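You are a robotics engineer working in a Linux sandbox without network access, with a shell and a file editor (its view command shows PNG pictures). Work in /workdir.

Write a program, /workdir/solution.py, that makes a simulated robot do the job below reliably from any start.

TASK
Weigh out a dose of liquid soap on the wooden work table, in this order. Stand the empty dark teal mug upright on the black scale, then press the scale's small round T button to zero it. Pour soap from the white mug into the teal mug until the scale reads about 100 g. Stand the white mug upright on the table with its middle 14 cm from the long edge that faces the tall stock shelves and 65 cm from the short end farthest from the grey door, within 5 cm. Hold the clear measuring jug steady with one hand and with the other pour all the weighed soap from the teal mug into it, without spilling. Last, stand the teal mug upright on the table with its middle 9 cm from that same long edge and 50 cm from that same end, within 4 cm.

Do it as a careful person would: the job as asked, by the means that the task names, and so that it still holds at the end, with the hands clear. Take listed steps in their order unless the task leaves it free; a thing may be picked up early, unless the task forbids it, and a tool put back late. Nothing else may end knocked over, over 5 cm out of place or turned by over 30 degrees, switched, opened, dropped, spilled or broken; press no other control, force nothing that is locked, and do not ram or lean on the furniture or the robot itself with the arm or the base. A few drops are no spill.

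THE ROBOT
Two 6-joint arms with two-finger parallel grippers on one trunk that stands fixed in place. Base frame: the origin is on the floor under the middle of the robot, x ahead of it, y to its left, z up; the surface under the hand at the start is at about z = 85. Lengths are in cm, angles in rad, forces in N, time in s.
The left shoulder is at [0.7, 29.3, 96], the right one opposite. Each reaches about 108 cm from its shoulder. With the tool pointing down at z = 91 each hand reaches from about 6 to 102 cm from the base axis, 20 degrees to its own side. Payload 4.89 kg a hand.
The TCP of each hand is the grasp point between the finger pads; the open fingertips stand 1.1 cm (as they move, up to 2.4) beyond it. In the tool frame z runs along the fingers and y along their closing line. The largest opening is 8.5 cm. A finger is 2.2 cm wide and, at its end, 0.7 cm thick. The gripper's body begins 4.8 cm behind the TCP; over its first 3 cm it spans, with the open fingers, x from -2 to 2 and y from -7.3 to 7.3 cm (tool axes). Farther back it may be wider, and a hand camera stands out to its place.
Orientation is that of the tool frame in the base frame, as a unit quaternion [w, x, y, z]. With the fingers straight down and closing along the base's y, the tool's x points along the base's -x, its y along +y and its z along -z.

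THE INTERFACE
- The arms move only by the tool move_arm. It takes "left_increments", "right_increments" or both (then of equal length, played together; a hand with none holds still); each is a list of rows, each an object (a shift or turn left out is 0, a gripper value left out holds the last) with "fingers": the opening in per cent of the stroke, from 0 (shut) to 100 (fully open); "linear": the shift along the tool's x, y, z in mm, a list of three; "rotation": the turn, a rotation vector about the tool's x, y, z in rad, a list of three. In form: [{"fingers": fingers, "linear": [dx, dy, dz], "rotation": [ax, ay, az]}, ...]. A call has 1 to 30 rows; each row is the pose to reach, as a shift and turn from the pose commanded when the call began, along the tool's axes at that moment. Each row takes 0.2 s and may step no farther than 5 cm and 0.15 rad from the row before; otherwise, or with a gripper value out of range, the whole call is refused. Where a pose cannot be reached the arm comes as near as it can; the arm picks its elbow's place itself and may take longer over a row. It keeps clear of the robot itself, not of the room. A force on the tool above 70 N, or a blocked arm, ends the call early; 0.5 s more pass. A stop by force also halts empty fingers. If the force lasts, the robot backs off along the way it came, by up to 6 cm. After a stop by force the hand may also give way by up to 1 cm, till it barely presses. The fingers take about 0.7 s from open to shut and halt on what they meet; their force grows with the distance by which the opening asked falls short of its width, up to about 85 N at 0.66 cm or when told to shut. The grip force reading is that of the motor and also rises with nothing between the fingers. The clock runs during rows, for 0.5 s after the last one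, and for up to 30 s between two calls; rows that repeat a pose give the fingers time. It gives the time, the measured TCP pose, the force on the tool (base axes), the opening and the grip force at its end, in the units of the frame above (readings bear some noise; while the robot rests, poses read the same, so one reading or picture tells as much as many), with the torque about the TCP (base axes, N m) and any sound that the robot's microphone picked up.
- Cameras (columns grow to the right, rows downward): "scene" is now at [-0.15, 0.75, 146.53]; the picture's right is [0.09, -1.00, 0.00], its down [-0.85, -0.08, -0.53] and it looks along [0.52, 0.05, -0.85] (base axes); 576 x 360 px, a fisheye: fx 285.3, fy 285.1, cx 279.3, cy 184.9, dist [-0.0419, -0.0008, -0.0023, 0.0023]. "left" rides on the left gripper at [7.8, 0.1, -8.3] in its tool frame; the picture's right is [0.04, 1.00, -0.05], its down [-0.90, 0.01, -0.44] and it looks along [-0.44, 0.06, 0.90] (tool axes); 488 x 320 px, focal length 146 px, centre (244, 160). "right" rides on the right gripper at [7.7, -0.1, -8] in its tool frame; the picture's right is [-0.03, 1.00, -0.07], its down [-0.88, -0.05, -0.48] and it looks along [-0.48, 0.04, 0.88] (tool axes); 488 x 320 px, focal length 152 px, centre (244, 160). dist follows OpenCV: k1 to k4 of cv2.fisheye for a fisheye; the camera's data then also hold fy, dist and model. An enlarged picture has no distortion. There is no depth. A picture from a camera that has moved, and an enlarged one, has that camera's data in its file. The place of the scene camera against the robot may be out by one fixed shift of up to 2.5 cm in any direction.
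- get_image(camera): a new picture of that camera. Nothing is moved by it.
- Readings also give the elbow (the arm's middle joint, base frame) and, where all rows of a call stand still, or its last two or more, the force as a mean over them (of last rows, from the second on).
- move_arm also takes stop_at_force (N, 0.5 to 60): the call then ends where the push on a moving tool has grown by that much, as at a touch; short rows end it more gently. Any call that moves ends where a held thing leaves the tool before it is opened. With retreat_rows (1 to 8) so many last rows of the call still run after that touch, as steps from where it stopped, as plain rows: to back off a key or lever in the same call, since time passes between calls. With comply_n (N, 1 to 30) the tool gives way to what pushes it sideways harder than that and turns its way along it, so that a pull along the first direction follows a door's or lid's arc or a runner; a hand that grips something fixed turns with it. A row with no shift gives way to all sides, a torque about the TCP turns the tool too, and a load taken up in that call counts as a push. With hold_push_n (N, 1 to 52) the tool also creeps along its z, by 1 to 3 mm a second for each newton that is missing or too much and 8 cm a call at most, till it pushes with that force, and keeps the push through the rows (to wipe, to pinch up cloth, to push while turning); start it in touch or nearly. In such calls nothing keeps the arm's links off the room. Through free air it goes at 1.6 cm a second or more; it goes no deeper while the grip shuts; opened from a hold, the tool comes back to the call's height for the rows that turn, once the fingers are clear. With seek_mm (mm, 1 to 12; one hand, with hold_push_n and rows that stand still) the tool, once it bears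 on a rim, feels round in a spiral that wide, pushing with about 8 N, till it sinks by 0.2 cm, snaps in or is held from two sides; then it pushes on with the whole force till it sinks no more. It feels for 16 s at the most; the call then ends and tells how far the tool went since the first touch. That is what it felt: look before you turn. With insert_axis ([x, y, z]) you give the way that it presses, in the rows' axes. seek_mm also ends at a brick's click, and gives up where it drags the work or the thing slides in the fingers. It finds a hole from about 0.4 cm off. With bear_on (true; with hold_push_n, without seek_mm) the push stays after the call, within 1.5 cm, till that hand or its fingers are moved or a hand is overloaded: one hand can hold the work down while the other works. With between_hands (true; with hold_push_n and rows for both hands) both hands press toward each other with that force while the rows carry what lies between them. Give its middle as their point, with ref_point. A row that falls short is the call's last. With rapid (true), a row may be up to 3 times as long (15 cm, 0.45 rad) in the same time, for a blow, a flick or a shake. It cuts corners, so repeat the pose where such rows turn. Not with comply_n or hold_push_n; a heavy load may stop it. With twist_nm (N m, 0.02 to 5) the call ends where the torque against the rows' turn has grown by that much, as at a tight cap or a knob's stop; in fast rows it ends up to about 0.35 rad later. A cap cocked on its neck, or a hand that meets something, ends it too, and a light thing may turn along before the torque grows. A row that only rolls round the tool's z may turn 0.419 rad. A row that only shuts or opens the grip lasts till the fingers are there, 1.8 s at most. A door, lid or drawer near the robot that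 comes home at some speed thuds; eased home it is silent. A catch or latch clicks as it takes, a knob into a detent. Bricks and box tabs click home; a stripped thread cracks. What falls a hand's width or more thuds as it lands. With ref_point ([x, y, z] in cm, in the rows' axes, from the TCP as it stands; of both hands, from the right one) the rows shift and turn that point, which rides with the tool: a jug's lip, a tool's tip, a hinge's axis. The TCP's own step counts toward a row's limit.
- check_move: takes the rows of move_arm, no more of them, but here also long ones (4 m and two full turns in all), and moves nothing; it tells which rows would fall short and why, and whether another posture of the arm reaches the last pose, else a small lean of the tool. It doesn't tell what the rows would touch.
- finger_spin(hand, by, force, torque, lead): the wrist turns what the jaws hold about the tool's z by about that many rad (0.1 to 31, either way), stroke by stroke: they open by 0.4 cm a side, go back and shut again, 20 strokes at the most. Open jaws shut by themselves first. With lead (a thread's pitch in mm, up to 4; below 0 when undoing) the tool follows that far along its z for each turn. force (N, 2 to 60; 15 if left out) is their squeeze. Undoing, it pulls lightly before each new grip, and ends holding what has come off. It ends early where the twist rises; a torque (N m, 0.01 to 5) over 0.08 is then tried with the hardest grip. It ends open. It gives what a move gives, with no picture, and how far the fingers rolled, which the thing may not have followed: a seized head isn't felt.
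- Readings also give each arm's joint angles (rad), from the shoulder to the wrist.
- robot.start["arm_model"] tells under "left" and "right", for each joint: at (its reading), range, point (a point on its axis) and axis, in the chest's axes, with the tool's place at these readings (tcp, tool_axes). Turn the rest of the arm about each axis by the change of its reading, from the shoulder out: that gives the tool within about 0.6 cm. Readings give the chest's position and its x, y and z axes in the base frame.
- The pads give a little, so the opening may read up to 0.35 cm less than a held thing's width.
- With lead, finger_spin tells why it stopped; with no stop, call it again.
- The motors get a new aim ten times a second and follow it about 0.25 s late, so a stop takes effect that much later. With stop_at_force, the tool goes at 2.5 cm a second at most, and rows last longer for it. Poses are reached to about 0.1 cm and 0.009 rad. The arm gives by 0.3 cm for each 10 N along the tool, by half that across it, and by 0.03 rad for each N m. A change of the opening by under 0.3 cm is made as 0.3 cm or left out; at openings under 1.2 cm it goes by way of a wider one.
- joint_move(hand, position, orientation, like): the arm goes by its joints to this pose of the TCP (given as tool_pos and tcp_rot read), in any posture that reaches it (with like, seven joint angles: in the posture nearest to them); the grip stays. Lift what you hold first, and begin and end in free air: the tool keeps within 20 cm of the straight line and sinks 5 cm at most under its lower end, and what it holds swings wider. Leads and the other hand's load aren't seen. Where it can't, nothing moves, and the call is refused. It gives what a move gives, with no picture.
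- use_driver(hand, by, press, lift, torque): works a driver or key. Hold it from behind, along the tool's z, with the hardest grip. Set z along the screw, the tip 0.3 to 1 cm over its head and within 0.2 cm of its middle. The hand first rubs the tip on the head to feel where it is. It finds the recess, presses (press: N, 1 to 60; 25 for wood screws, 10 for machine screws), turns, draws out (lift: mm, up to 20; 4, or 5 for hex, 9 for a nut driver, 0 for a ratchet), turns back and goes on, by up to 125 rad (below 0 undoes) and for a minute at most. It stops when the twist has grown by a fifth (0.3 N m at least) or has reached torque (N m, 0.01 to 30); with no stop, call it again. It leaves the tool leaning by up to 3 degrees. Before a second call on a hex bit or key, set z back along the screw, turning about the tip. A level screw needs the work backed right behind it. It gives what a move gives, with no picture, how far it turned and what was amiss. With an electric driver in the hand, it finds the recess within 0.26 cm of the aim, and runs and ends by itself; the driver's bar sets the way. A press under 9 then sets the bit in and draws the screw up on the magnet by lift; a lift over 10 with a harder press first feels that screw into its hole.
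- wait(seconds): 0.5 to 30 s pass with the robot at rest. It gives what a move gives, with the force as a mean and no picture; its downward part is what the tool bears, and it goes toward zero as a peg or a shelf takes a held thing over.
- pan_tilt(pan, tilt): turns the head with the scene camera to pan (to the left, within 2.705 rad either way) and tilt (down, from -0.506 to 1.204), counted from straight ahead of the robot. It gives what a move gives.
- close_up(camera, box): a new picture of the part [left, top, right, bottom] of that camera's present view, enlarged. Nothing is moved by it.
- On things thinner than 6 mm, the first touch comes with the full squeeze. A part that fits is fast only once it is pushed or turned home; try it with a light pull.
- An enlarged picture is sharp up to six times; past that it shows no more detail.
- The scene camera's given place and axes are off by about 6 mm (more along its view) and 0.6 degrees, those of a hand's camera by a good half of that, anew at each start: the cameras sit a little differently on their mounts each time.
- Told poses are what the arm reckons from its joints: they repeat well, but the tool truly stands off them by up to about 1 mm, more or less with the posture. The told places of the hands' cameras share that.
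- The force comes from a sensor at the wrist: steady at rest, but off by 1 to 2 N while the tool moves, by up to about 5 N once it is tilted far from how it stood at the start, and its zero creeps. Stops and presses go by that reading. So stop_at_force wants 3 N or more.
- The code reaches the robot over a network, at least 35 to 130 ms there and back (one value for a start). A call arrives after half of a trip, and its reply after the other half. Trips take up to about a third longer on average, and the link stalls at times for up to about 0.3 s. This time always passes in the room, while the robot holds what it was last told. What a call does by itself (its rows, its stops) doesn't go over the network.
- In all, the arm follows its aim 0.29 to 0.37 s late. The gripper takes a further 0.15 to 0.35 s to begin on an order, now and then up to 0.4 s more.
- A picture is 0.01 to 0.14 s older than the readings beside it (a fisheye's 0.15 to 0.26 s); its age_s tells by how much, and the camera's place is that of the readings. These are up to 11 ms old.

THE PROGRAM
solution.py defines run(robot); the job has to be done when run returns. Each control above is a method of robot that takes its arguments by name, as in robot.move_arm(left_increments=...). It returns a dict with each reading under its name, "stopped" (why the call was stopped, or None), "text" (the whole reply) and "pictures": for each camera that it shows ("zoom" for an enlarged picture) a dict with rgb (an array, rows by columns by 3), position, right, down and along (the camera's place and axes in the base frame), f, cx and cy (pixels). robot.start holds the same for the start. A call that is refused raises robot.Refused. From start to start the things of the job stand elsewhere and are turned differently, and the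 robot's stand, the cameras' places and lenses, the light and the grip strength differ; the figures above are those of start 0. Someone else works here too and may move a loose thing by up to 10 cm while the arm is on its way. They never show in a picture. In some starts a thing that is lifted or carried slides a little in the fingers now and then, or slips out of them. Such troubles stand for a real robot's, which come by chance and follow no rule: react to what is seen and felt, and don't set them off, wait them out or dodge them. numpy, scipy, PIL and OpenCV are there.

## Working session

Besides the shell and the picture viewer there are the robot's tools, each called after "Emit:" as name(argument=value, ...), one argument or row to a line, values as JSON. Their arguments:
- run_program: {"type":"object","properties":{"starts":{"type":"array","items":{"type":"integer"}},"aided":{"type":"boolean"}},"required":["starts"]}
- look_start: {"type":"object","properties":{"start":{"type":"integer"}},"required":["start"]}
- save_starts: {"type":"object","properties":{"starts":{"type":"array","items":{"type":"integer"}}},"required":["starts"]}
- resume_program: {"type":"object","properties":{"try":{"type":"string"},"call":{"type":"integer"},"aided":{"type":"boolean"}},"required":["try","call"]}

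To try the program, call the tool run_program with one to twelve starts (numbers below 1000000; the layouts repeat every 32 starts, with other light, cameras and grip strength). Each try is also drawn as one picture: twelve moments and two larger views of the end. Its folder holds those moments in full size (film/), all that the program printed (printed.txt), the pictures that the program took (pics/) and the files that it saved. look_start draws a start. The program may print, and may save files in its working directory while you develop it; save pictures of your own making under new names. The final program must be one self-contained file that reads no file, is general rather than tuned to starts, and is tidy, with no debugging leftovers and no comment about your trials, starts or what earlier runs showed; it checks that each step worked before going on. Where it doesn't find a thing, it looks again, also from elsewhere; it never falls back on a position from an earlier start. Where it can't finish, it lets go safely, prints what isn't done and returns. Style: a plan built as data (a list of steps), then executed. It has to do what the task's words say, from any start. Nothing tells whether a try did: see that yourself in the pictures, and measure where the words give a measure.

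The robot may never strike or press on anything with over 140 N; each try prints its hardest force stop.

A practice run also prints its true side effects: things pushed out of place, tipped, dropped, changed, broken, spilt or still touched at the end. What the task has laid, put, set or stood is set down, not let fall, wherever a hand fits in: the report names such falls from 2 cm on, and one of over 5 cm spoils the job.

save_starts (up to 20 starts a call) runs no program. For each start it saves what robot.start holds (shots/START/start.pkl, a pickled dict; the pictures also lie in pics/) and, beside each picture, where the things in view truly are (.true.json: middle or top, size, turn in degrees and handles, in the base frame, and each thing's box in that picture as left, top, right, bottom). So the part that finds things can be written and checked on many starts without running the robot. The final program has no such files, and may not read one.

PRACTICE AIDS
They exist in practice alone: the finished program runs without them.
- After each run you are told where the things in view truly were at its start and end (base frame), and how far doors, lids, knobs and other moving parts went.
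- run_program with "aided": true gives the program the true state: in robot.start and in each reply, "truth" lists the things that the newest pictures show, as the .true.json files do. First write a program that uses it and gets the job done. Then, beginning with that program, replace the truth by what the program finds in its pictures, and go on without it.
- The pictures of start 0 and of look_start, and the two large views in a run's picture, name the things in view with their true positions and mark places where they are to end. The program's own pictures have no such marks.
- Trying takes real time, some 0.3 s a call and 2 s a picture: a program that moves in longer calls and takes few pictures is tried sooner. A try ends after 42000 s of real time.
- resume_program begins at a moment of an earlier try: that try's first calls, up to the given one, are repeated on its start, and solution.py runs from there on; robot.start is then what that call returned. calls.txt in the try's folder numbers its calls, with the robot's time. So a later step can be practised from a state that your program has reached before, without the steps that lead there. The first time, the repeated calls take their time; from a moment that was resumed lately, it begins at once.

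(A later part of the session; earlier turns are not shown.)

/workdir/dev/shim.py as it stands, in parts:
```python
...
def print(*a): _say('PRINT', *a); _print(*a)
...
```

Emit:
run_program(
  starts=[16,17,18,19,20,21,22,23,24,25,26,27],
)

```text
start 16: the program ran to its end; ended at 409 s after 234 calls; force stops 0; side effects: none; picture: runs/023_start16/film.png
truly, at the start (base frame, cm): tooth mug middle [82.5, -4.0, 90.3], turned 68.0 degrees; table scale pan top [59.8, -1.3, 87.2], turned 180.0 degrees; tooth mug middle [87.0, -17.0, 90.3], turned 137.0 degrees; work table top [120.8, -2.2, 85.4], turned 178.0 degrees; measuring jug middle [42.4, 4.2, 92.6], turned 88.0 degrees; nail brush middle [39.2, -10.7, 87.1], turned 134.0 degrees; blue cleaning cloth middle [53.1, -20.2, 85.5], its own corners [[61.1, -13.1, 85.5], [46.4, -12.3, 85.5], [45.2, -26.9, 85.5], [60.0, -27.8, 85.5]], 100% lying open; guest shampoo flip top middle [69.5, -24.4, 93.7], turned to -0.0 degrees (shut 0.0, open 150.0); bath thermometer middle [35.0, -25.9, 86.0], turned -156.0 degrees; water softener tap middle [74.4, -41.6, 108.9], turned to 0.0 degrees (shut 0.0, open 90.0); table scale middle [59.9, 0.5, 86.3], turned 180.0 degrees; guest shampoo bottle middle [69.5, -24.5, 89.3], turned -179.0 degrees
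truly, at the end (base frame, cm): tooth mug middle [75.8, 4.1, 90.3], turned -29.0 degrees; table scale pan top [59.9, -1.3, 87.2], turned 180.0 degrees; tooth mug middle [90.6, -0.9, 90.3], turned 144.0 degrees; work table top [120.8, -2.2, 85.4], turned 178.0 degrees; measuring jug middle [42.4, 4.2, 92.6], turned 88.0 degrees; water softener tap middle [74.4, -41.6, 108.9], turned to 0.0 degrees (shut 0.0, open 90.0); bath thermometer middle [35.0, -25.9, 86.0], turned -156.0 degrees
truly, parts that move: guest shampoo flip top turns from 0 (shut) to 150 (open) degrees: -0 at the start, -0 to -0 on the way, -0 at the end; water softener tap turns from 0 (shut) to 90 (open) degrees: 0 at the start, 0 to 0 on the way, 0 at the end; soap press lever turns from 100 (shut) to 0 (open) degrees: 100 at the start, 100 to 100 on the way, 100 at the end; table scale tare button slides from 0 (shut) to 2 (open) mm: -0 at the start, -0 to 0.2 on the way, -0 at the end; cloths drawer slides from 0 (shut) to 272 (open) mm: 0 at the start, 0 to 0 on the way, 0 at the end; plasters drawer slides from 0 (shut) to 272 (open) mm: 0 at the start, 0 to 0 on the way, 0 at the end
The job is done.

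start 17: the program ran to its end; ended at 402 s after 228 calls; force stops 0; side effects: none; picture: runs/023_start17/film.png
truly, at the start (base frame, cm): tooth mug middle [80.9, 15.1, 89.3], turned -99.0 degrees; table scale pan top [57.0, 9.3, 86.2], turned -174.0 degrees; tooth mug middle [88.1, -7.5, 89.3], turned -120.0 degrees; work table top [120.0, 14.9, 84.4], turned -176.0 degrees; measuring jug middle [37.2, 13.9, 91.6], turned -28.0 degrees; nail brush middle [35.2, -1.7, 86.0], turned -152.0 degrees; blue cleaning cloth middle [54.3, -9.7, 84.4], its own corners [[61.6, -1.8, 84.4], [46.9, -2.4, 84.4], [47.2, -17.2, 84.4], [61.9, -16.5, 84.4]], 100% lying open; bath thermometer middle [37.1, -25.9, 85.0], turned -166.0 degrees; water softener tap middle [73.5, -27.5, 107.9], turned to 0.0 degrees (shut 0.0, open 90.0)
truly, at the end (base frame, cm): tooth mug middle [74.4, 16.5, 89.3], turned -111.0 degrees; table scale pan top [57.0, 9.3, 86.2], turned -174.0 degrees; tooth mug middle [89.6, 12.7, 89.3], turned -93.0 degrees; work table top [120.0, 14.9, 84.4], turned -176.0 degrees; measuring jug middle [37.2, 13.8, 91.6], turned -31.0 degrees; water softener tap middle [73.5, -27.5, 107.9], turned to 0.0 degrees (shut 0.0, open 90.0); bath thermometer middle [37.1, -25.9, 85.0], turned -166.0 degrees
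truly, parts that move: water softener tap turns from 0 (shut) to 90 (open) degrees: 0 at the start, 0 to 0 on the way, 0 at the end; soap press lever turns from 100 (shut) to 0 (open) degrees: 100 at the start, 100 to 100 on the way, 100 at the end; table scale tare button slides from 0 (shut) to 2 (open) mm: -0 at the start, -0 to 2 on the way, -0 at the end; cloths drawer slides from 0 (shut) to 272 (open) mm: 0 at the start, 0 to 0 on the way, 0 at the end; guest shampoo flip top turns from 0 (shut) to 150 (open) degrees: -0 at the start, -0 to -0 on the way, -0 at the end; plasters drawer slides from 0 (shut) to 272 (open) mm: 0 at the start, 0 to 0 on the way, 0 at the end
The job is done.

start 18: the program ran to its end; ended at 447 s after 242 calls; force stops 0; side effects: none; picture: runs/023_start18/film.png
truly, at the start (base frame, cm): tooth mug middle [85.1, -2.1, 90.8], turned -57.0 degrees; table scale pan top [60.7, 5.4, 87.7], turned 174.0 degrees; table scale tare button middle [56.2, 16.3, 87.8], slid to -0.0 (shut 0.0, open 0.2); tooth mug middle [92.0, -19.0, 90.8], turned -84.0 degrees; work table top [123.2, 3.5, 85.9], turned 177.0 degrees; measuring jug middle [40.9, 9.5, 93.1], turned 99.0 degrees; water softener tap middle [77.7, -32.1, 109.4], turned to 0.0 degrees (shut 0.0, open 90.0); guest shampoo flip top middle [69.9, -18.0, 93.7], turned to -0.0 degrees (shut 0.0, open 150.0); blue cleaning cloth middle [55.0, -12.9, 86.0], its own corners [[63.2, -6.0, 86.0], [48.6, -4.8, 86.0], [47.0, -19.5, 86.0], [61.7, -20.6, 86.0]], 100% lying open; water softener middle [75.2, -35.4, 102.6], turned 143.0 degrees; guest shampoo bottle middle [69.9, -18.1, 89.6], turned 178.0 degrees; nail brush middle [39.4, -9.5, 87.6], turned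 -176.0 degrees; bath thermometer middle [34.6, -25.2, 86.5], turned -146.0 degrees; face cream lid middle [77.4, -11.7, 90.1], turned 177.0 degrees; face cream jar middle [77.4, -11.7, 88.2], turned 177.0 degrees
truly, at the end (base frame, cm): tooth mug middle [78.8, 10.7, 90.8], turned 152.0 degrees; table scale pan top [60.7, 5.4, 87.7], turned 174.0 degrees; tooth mug middle [93.5, 4.9, 90.8], turned -43.0 degrees; work table top [123.2, 3.5, 85.9], turned 177.0 degrees; measuring jug middle [40.9, 9.5, 93.1], turned 97.0 degrees; water softener tap middle [77.7, -32.1, 109.4], turned to 0.0 degrees (shut 0.0, open 90.0); bath thermometer middle [34.6, -25.2, 86.5], turned -146.0 degrees; water softener middle [75.2, -35.4, 102.6], turned 143.0 degrees
truly, parts that move: table scale tare button slides from 0 (shut) to 2 (open) mm: -0 at the start, -0 to 0.1 on the way, -0 at the end; water softener tap turns from 0 (shut) to 90 (open) degrees: 0 at the start, 0 to 0 on the way, 0 at the end; guest shampoo flip top turns from 0 (shut) to 150 (open) degrees: -0 at the start, -0 to -0 on the way, -0 at the end; soap press lever turns from 100 (shut) to 0 (open) degrees: 100 at the start, 100 to 100 on the way, 100 at the end; cloths drawer slides from 0 (shut) to 272 (open) mm: 0 at the start, 0 to 0 on the way, 0 at the end; plasters drawer slides from 0 (shut) to 272 (open) mm: 0 at the start, 0 to 0 on the way, 0 at the end
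The job is done.

start 19: the program ran to its end; ended at 404 s after 234 calls; force stops 0; side effects: none; picture: runs/023_start19/film.png
truly, at the start (base frame, cm): tooth mug middle [86.6, 21.5, 89.1], turned -111.0 degrees; table scale pan top [65.7, 14.0, 85.9], turned -169.0 degrees; tooth mug middle [97.5, 1.5, 89.1], turned 10.0 degrees; work table top [126.6, 20.9, 84.1], turned -174.0 degrees; measuring jug middle [46.2, 12.4, 91.4], turned -87.0 degrees; nail brush middle [47.9, -1.0, 85.7], turned -149.0 degrees; bath thermometer middle [43.9, -21.5, 84.7], turned -176.0 degrees
truly, at the end (base frame, cm): tooth mug middle [81.4, 20.9, 89.1], turned -81.0 degrees; table scale pan top [65.7, 14.0, 85.9], turned -169.0 degrees; tooth mug middle [96.8, 17.6, 89.1], turned 13.0 degrees; work table top [126.6, 20.9, 84.1], turned -174.0 degrees; measuring jug middle [46.0, 12.4, 91.4], turned -88.0 degrees
truly, parts that move: water softener tap turns from 0 (shut) to 90 (open) degrees: 0 at the start, 0 to 0 on the way, 0 at the end; table scale tare button slides from 0 (shut) to 2 (open) mm: -0 at the start, -0 to 1.2 on the way, -0 at the end; cloths drawer slides from 0 (shut) to 272 (open) mm: 0 at the start, 0 to 0 on the way, 0 at the end; guest shampoo flip top turns from 0 (shut) to 150 (open) degrees: -0 at the start, -0 to -0 on the way, -0 at the end; plasters drawer slides from 0 (shut) to 272 (open) mm: 0 at the start, 0 to 0 on the way, 0 at the end
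The job is done.

start 20: the program ran to its end; ended at 412 s after 238 calls; force stops 0; side effects: none; picture: runs/023_start20/film.png
truly, at the start (base frame, cm): tooth mug middle [93.0, 4.6, 89.9], turned 147.0 degrees; table scale pan top [58.9, 1.7, 86.7], turned 171.0 degrees; tooth mug middle [93.7, -11.4, 89.9], turned -92.0 degrees; work table top [120.4, -3.1, 84.9], turned 174.0 degrees; measuring jug middle [39.8, 5.1, 92.2], turned -101.0 degrees; nail brush middle [37.5, -14.2, 86.6], turned 115.0 degrees; guest shampoo flip top middle [67.0, -21.3, 92.8], turned to -0.0 degrees (shut 0.0, open 150.0); blue cleaning cloth middle [51.4, -15.8, 85.0], its own corners [[60.0, -9.4, 85.0], [45.4, -7.4, 85.0], [43.1, -22.0, 85.0], [57.7, -23.9, 85.0]], 100% lying open; bath thermometer middle [34.2, -24.8, 85.5], turned -155.0 degrees; table scale middle [59.2, 3.5, 85.8], turned 171.0 degrees; water softener tap middle [76.3, -41.5, 108.4], turned to 0.0 degrees (shut 0.0, open 90.0); guest shampoo bottle middle [67.0, -21.4, 88.6], turned 174.0 degrees
truly, at the end (base frame, cm): tooth mug middle [76.9, 6.6, 89.9], turned 128.0 degrees; table scale pan top [58.9, 1.7, 86.7], turned 171.0 degrees; tooth mug middle [91.1, 0.1, 89.9], turned -105.0 degrees; work table top [120.4, -3.1, 84.9], turned 174.0 degrees; measuring jug middle [40.1, 5.1, 92.2], turned -98.0 degrees; water softener tap middle [76.3, -41.5, 108.4], turned to 0.0 degrees (shut 0.0, open 90.0)
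truly, parts that move: guest shampoo flip top turns from 0 (shut) to 150 (open) degrees: -0 at the start, -0 to -0 on the way, -0 at the end; water softener tap turns from 0 (shut) to 90 (open) degrees: 0 at the start, 0 to 0 on the way, 0 at the end; table scale tare button slides from 0 (shut) to 2 (open) mm: -0 at the start, -0 to 0.1 on the way, -0 at the end; soap press lever turns from 100 (shut) to 0 (open) degrees: 100 at the start, 100 to 100 on the way, 100 at the end; cloths drawer slides from 0 (shut) to 272 (open) mm: 0 at the start, 0 to 0 on the way, 0 at the end; plasters drawer slides from 0 (shut) to 272 (open) mm: 0 at the start, 0 to 0 on the way, 0 at the end
The job is done.

start 21: the program ran to its end; ended at 447 s after 242 calls; force stops 0; side effects: none; picture: runs/023_start21/film.png
truly, at the start (base frame, cm): tooth mug middle [78.9, 6.2, 89.2], turned -136.0 degrees; table scale pan top [61.0, 6.9, 86.1], turned -179.0 degrees; tooth mug middle [87.3, -4.5, 89.2], turned 94.0 degrees; work table top [123.3, 9.7, 84.3], turned -179.0 degrees; measuring jug middle [38.7, 13.5, 91.5], turned -135.0 degrees; nail brush middle [34.9, -5.7, 86.0], turned 176.0 degrees
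truly, at the end (base frame, cm): tooth mug middle [77.9, 13.8, 89.2], turned -140.0 degrees; table scale pan top [61.0, 6.9, 86.1], turned -179.0 degrees; tooth mug middle [93.0, 9.0, 89.2], turned 22.0 degrees; work table top [123.3, 9.7, 84.3], turned -179.0 degrees; measuring jug middle [38.7, 13.4, 91.5], turned -134.0 degrees
truly, parts that move: table scale tare button slides from 0 (shut) to 2 (open) mm: -0 at the start, -0 to 0.6 on the way, -0 at the end; water softener tap turns from 0 (shut) to 90 (open) degrees: 0 at the start, 0 to 0 on the way, 0 at the end; soap press lever turns from 100 (shut) to 0 (open) degrees: 100 at the start, 100 to 100 on the way, 100 at the end; guest shampoo flip top turns from 0 (shut) to 150 (open) degrees: -0 at the start, -0 to -0 on the way, -0 at the end; plasters drawer slides from 0 (shut) to 272 (open) mm: 0 at the start, 0 to 0 on the way, 0 at the end; cloths drawer slides from 0 (shut) to 272 (open) mm: 0 at the start, 0 to 0 on the way, 0 at the end
The job is done.

start 22: the program ran to its end; ended at 420 s after 236 calls; force stops 0; side effects: none; picture: runs/023_start22/film.png
truly, at the start (base frame, cm): tooth mug middle [85.3, 0.8, 89.4], turned 50.0 degrees; table scale pan top [61.6, 4.8, 86.3], turned 179.0 degrees; tooth mug middle [90.8, -13.1, 89.4], turned -112.0 degrees; work table top [122.2, 6.8, 84.5], turned -180.0 degrees; measuring jug middle [42.2, 7.1, 91.7], turned 97.0 degrees; nail brush middle [39.4, -5.5, 86.2], turned 142.0 degrees; bath thermometer middle [39.6, -21.2, 85.1], turned -177.0 degrees; blue cleaning cloth middle [55.0, -13.2, 84.6], its own corners [[62.9, -5.9, 84.6], [48.2, -5.5, 84.6], [47.4, -20.2, 84.6], [62.2, -20.6, 84.6]], 100%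 lying open
truly, at the end (base frame, cm): tooth mug middle [76.9, 11.4, 89.4], turned 177.0 degrees; table scale pan top [61.6, 4.8, 86.3], turned 179.0 degrees; tooth mug middle [92.0, 6.7, 89.4], turned -107.0 degrees; work table top [122.2, 6.8, 84.5], turned -180.0 degrees; measuring jug middle [42.0, 7.0, 91.7], turned 101.0 degrees; water softener tap middle [75.1, -34.5, 108.0], turned to 0.0 degrees (shut 0.0, open 90.0)
truly, parts that move: water softener tap turns from 0 (shut) to 90 (open) degrees: 0 at the start, 0 to 0 on the way, 0 at the end; table scale tare button slides from 0 (shut) to 2 (open) mm: -0 at the start, -0 to 1.1 on the way, -0 at the end; soap press lever turns from 100 (shut) to 0 (open) degrees: 100 at the start, 100 to 100 on the way, 100 at the end; guest shampoo flip top turns from 0 (shut) to 150 (open) degrees: -0 at the start, -0 to -0 on the way, -0 at the end; cloths drawer slides from 0 (shut) to 272 (open) mm: 0 at the start, 0 to 0 on the way, 0 at the end; plasters drawer slides from 0 (shut) to 272 (open) mm: 0 at the start, 0 to 0 on the way, 0 at the end
The job is done.

start 23: the program ran to its end; ended at 444 s after 240 calls; force stops 0; side effects: none; picture: runs/023_start23/film.png
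truly, at the start (base frame, cm): tooth mug middle [87.5, 15.4, 90.5], turned 49.0 degrees; table scale pan top [66.5, 4.1, 87.4], turned 180.0 degrees; tooth mug middle [101.3, -16.7, 90.5], turned 19.0 degrees; work table top [127.4, 8.5, 85.6], turned -177.0 degrees; measuring jug middle [48.3, 3.3, 92.9], turned 96.0 degrees; nail brush middle [46.2, -13.4, 87.2], turned -174.0 degrees; bath thermometer middle [41.9, -27.4, 86.2], turned 174.0 degrees; blue cleaning cloth middle [61.3, -14.7, 85.7], its own corners [[68.8, -7.0, 85.7], [54.0, -7.3, 85.7], [54.0, -22.0, 85.7], [68.7, -21.7, 85.7]], 100% lying open; guest shampoo flip top middle [76.2, -16.6, 93.9], turned to -0.0 degrees (shut 0.0, open 150.0)
truly, at the end (base frame, cm): tooth mug middle [82.0, 11.1, 90.5], turned -9.0 degrees; table scale pan top [66.5, 4.1, 87.4], turned 180.0 degrees; tooth mug middle [97.4, 6.7, 90.5], turned 87.0 degrees; work table top [127.4, 8.5, 85.6], turned -177.0 degrees; measuring jug middle [48.2, 3.3, 92.9], turned 98.0 degrees; bath thermometer middle [41.9, -27.4, 86.2], turned 174.0 degrees
truly, parts that move: guest shampoo flip top turns from 0 (shut) to 150 (open) degrees: -0 at the start, -0 to -0 on the way, -0 at the end; water softener tap turns from 0 (shut) to 90 (open) degrees: 0 at the start, 0 to 0 on the way, 0 at the end; table scale tare button slides from 0 (shut) to 2 (open) mm: -0 at the start, -0 to 0.7 on the way, -0 at the end; cloths drawer slides from 0 (shut) to 272 (open) mm: 0 at the start, 0 to 0 on the way, 0 at the end; plasters drawer slides from 0 (shut) to 272 (open) mm: 0 at the start, 0 to 0 on the way, 0 at the end
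The job is done.

start 24: the program ran to its end; ended at 453 s after 231 calls; force stops 0; side effects: none; picture: runs/023_start24/film.png
truly, at the start (base frame, cm): tooth mug middle [83.1, -16.2, 89.1], turned 74.0 degrees; table scale pan top [65.6, -6.9, 86.0], turned 174.0 degrees; tooth mug middle [95.9, -33.0, 89.1], turned 153.0 degrees; work table top [126.8, -12.1, 84.2], turned 173.0 degrees; measuring jug middle [44.2, -4.9, 91.4], turned 13.0 degrees; water softener tap middle [77.5, -44.2, 107.7], turned to 0.0 degrees (shut 0.0, open 90.0); nail brush middle [44.6, -17.1, 85.8], turned 165.0 degrees; guest shampoo flip top middle [73.0, -29.6, 91.5], turned to -0.0 degrees (shut 0.0, open 150.0); blue cleaning cloth middle [57.7, -24.0, 84.2], its own corners [[66.4, -17.6, 84.2], [51.8, -15.5, 84.2], [49.3, -30.0, 84.2], [63.9, -32.2, 84.2]], 100% lying open; bath thermometer middle [39.9, -37.2, 84.8], turned -148.0 degrees; guest shampoo bottle middle [73.0, -29.7, 87.6], turned 173.0 degrees
truly, at the end (base frame, cm): tooth mug middle [82.6, -2.0, 89.1], turned 7.0 degrees; table scale pan top [65.6, -6.9, 86.0], turned 174.0 degrees; tooth mug middle [97.3, -8.9, 89.1], turned -178.0 degrees; work table top [126.8, -12.1, 84.2], turned 173.0 degrees; measuring jug middle [44.1, -4.8, 91.4], turned 14.0 degrees; water softener tap middle [77.5, -44.2, 107.7], turned to 0.0 degrees (shut 0.0, open 90.0); bath thermometer middle [39.9, -37.2, 84.8], turned -148.0 degrees
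truly, parts that move: water softener tap turns from 0 (shut) to 90 (open) degrees: 0 at the start, 0 to 0 on the way, 0 at the end; guest shampoo flip top turns from 0 (shut) to 150 (open) degrees: -0 at the start, -0 to -0 on the way, -0 at the end; table scale tare button slides from 0 (shut) to 2 (open) mm: -0 at the start, -0 to 1.5 on the way, -0 at the end; plasters drawer slides from 0 (shut) to 272 (open) mm: 0 at the start, 0 to 0 on the way, 0 at the end; cloths drawer slides from 0 (shut) to 272 (open) mm: 0 at the start, 0 to 0 on the way, 0 at the end
The job is done.

start 25: the program ran to its end; ended at 489 s after 257 calls; force stops 0; side effects: none; picture: runs/023_start25/film.png
truly, at the start (base frame, cm): tooth mug middle [83.2, 19.9, 89.0], turned 143.0 degrees; table scale pan top [59.5, 9.4, 85.9], turned 177.0 degrees; tooth mug middle [90.7, -8.6, 89.0], turned 86.0 degrees; work table top [120.6, 13.1, 84.1], turned -178.0 degrees; measuring jug middle [35.2, 10.9, 91.4], turned -178.0 degrees; nail brush middle [37.3, -0.8, 85.9], turned 172.0 degrees; bath thermometer middle [41.3, -21.2, 84.7], turned -180.0 degrees; blue cleaning cloth middle [54.3, -9.6, 84.2], its own corners [[61.8, -2.0, 84.2], [47.1, -2.2, 84.2], [46.9, -16.9, 84.2], [61.7, -16.7, 84.2]], 100% lying open
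truly, at the end (base frame, cm): tooth mug middle [75.5, 16.0, 89.0], turned 72.0 degrees; table scale pan top [59.5, 9.4, 85.9], turned 177.0 degrees; tooth mug middle [90.6, 11.7, 89.0], turned 89.0 degrees; work table top [120.6, 13.1, 84.1], turned -178.0 degrees; measuring jug middle [35.1, 10.9, 91.4], turned -178.0 degrees; water softener tap middle [77.6, -23.8, 107.6], turned to 0.0 degrees (shut 0.0, open 90.0)
truly, parts that move: water softener tap turns from 0 (shut) to 90 (open) degrees: 0 at the start, 0 to 0 on the way, 0 at the end; soap press lever turns from 100 (shut) to 0 (open) degrees: 100 at the start, 100 to 100 on the way, 100 at the end; table scale tare button slides from 0 (shut) to 2 (open) mm: -0 at the start, -0 to 1.1 on the way, -0 at the end; cloths drawer slides from 0 (shut) to 272 (open) mm: 0 at the start, 0 to 0 on the way, 0 at the end; plasters drawer slides from 0 (shut) to 272 (open) mm: 0 at the start, 0 to 0 on the way, 0 at the end; guest shampoo flip top turns from 0 (shut) to 150 (open) degrees: -0 at the start, -0 to -0 on the way, -0 at the end; battery tester test button slides from 0 (shut) to 3 (open) mm: -0 at the start, -0 to -0 on the way, -0 at the end
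The job is done.

start 26: the program ran to its end; ended at 427 s after 231 calls; force stops 0; side effects: none; picture: runs/023_start26/film.png
truly, at the start (base frame, cm): tooth mug middle [85.7, -5.0, 89.6], turned -78.0 degrees; table scale pan top [63.1, 1.3, 86.5], turned 176.0 degrees; tooth mug middle [94.1, -17.4, 89.6], turned 18.0 degrees; work table top [125.7, 0.1, 84.7], turned 178.0 degrees; measuring jug middle [43.0, 6.9, 92.0], turned 70.0 degrees
truly, at the end (base frame, cm): tooth mug middle [81.2, 6.2, 89.6], turned 96.0 degrees; table scale pan top [63.1, 1.3, 86.5], turned 176.0 degrees; tooth mug middle [96.3, 0.9, 89.6], turned 65.0 degrees; work table top [125.7, 0.1, 84.7], turned 178.0 degrees; measuring jug middle [43.1, 6.9, 92.0], turned 69.0 degrees; water softener tap middle [79.6, -34.8, 108.2], turned to 0.0 degrees (shut 0.0, open 90.0); bath thermometer middle [41.0, -24.8, 85.3], turned 168.0 degrees
truly, parts that move: water softener tap turns from 0 (shut) to 90 (open) degrees: 0 at the start, 0 to 0 on the way, 0 at the end; guest shampoo flip top turns from 0 (shut) to 150 (open) degrees: -0 at the start, -0 to -0 on the way, -0 at the end; table scale tare button slides from 0 (shut) to 2 (open) mm: -0 at the start, -0 to 0.5 on the way, -0 at the end; cloths drawer slides from 0 (shut) to 272 (open) mm: 0 at the start, 0 to 0 on the way, 0 at the end; plasters drawer slides from 0 (shut) to 272 (open) mm: 0 at the start, 0 to 0 on the way, 0 at the end
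The job is done.

start 27: the program ran to its end; ended at 408 s after 234 calls; force stops 0; side effects: none; picture: runs/023_start27/film.png
truly, at the start (base frame, cm): tooth mug middle [86.8, 2.5, 90.1], turned 132.0 degrees; table scale pan top [65.1, 2.4, 87.0], turned 174.0 degrees; tooth mug middle [92.1, -11.9, 90.1], turned -149.0 degrees; work table top [126.8, -0.5, 85.2], turned 177.0 degrees; measuring jug middle [42.1, 6.6, 92.5], turned -163.0 degrees; nail brush middle [41.3, -6.4, 87.1], turned 164.0 degrees; bath thermometer middle [38.7, -27.4, 85.8], turned 174.0 degrees; blue cleaning cloth middle [58.5, -16.4, 85.3], its own corners [[66.8, -9.5, 85.3], [52.1, -8.2, 85.3], [50.5, -22.9, 85.3], [65.2, -24.1, 85.3]], 100% lying open; water softener tap middle [79.4, -35.0, 108.7], turned to 0.0 degrees (shut 0.0, open 90.0); guest shampoo flip top middle [72.6, -21.9, 93.4], turned to -0.0 degrees (shut 0.0, open 150.0)
truly, at the end (base frame, cm): tooth mug middle [82.5, 7.2, 90.1], turned 130.0 degrees; table scale pan top [65.1, 2.4, 87.0], turned 174.0 degrees; tooth mug middle [97.1, 1.5, 90.1], turned -137.0 degrees; work table top [126.8, -0.5, 85.2], turned 177.0 degrees; measuring jug middle [42.1, 6.7, 92.5], turned -163.0 degrees; water softener tap middle [79.4, -35.0, 108.7], turned to 0.0 degrees (shut 0.0, open 90.0); bath thermometer middle [38.7, -27.4, 85.8], turned 174.0 degrees
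truly, parts that move: water softener tap turns from 0 (shut) to 90 (open) degrees: 0 at the start, 0 to 0 on the way, 0 at the end; guest shampoo flip top turns from 0 (shut) to 150 (open) degrees: -0 at the start, -0 to -0 on the way, -0 at the end; table scale tare button slides from 0 (shut) to 2 (open) mm: -0 at the start, -0 to 0.8 on the way, -0 at the end; cloths drawer slides from 0 (shut) to 272 (open) mm: 0 at the start, 0 to 0 on the way, 0 at the end; plasters drawer slides from 0 (shut) to 272 (open) mm: 0 at the start, 0 to 0 on the way, 0 at the end
The job is done.
```

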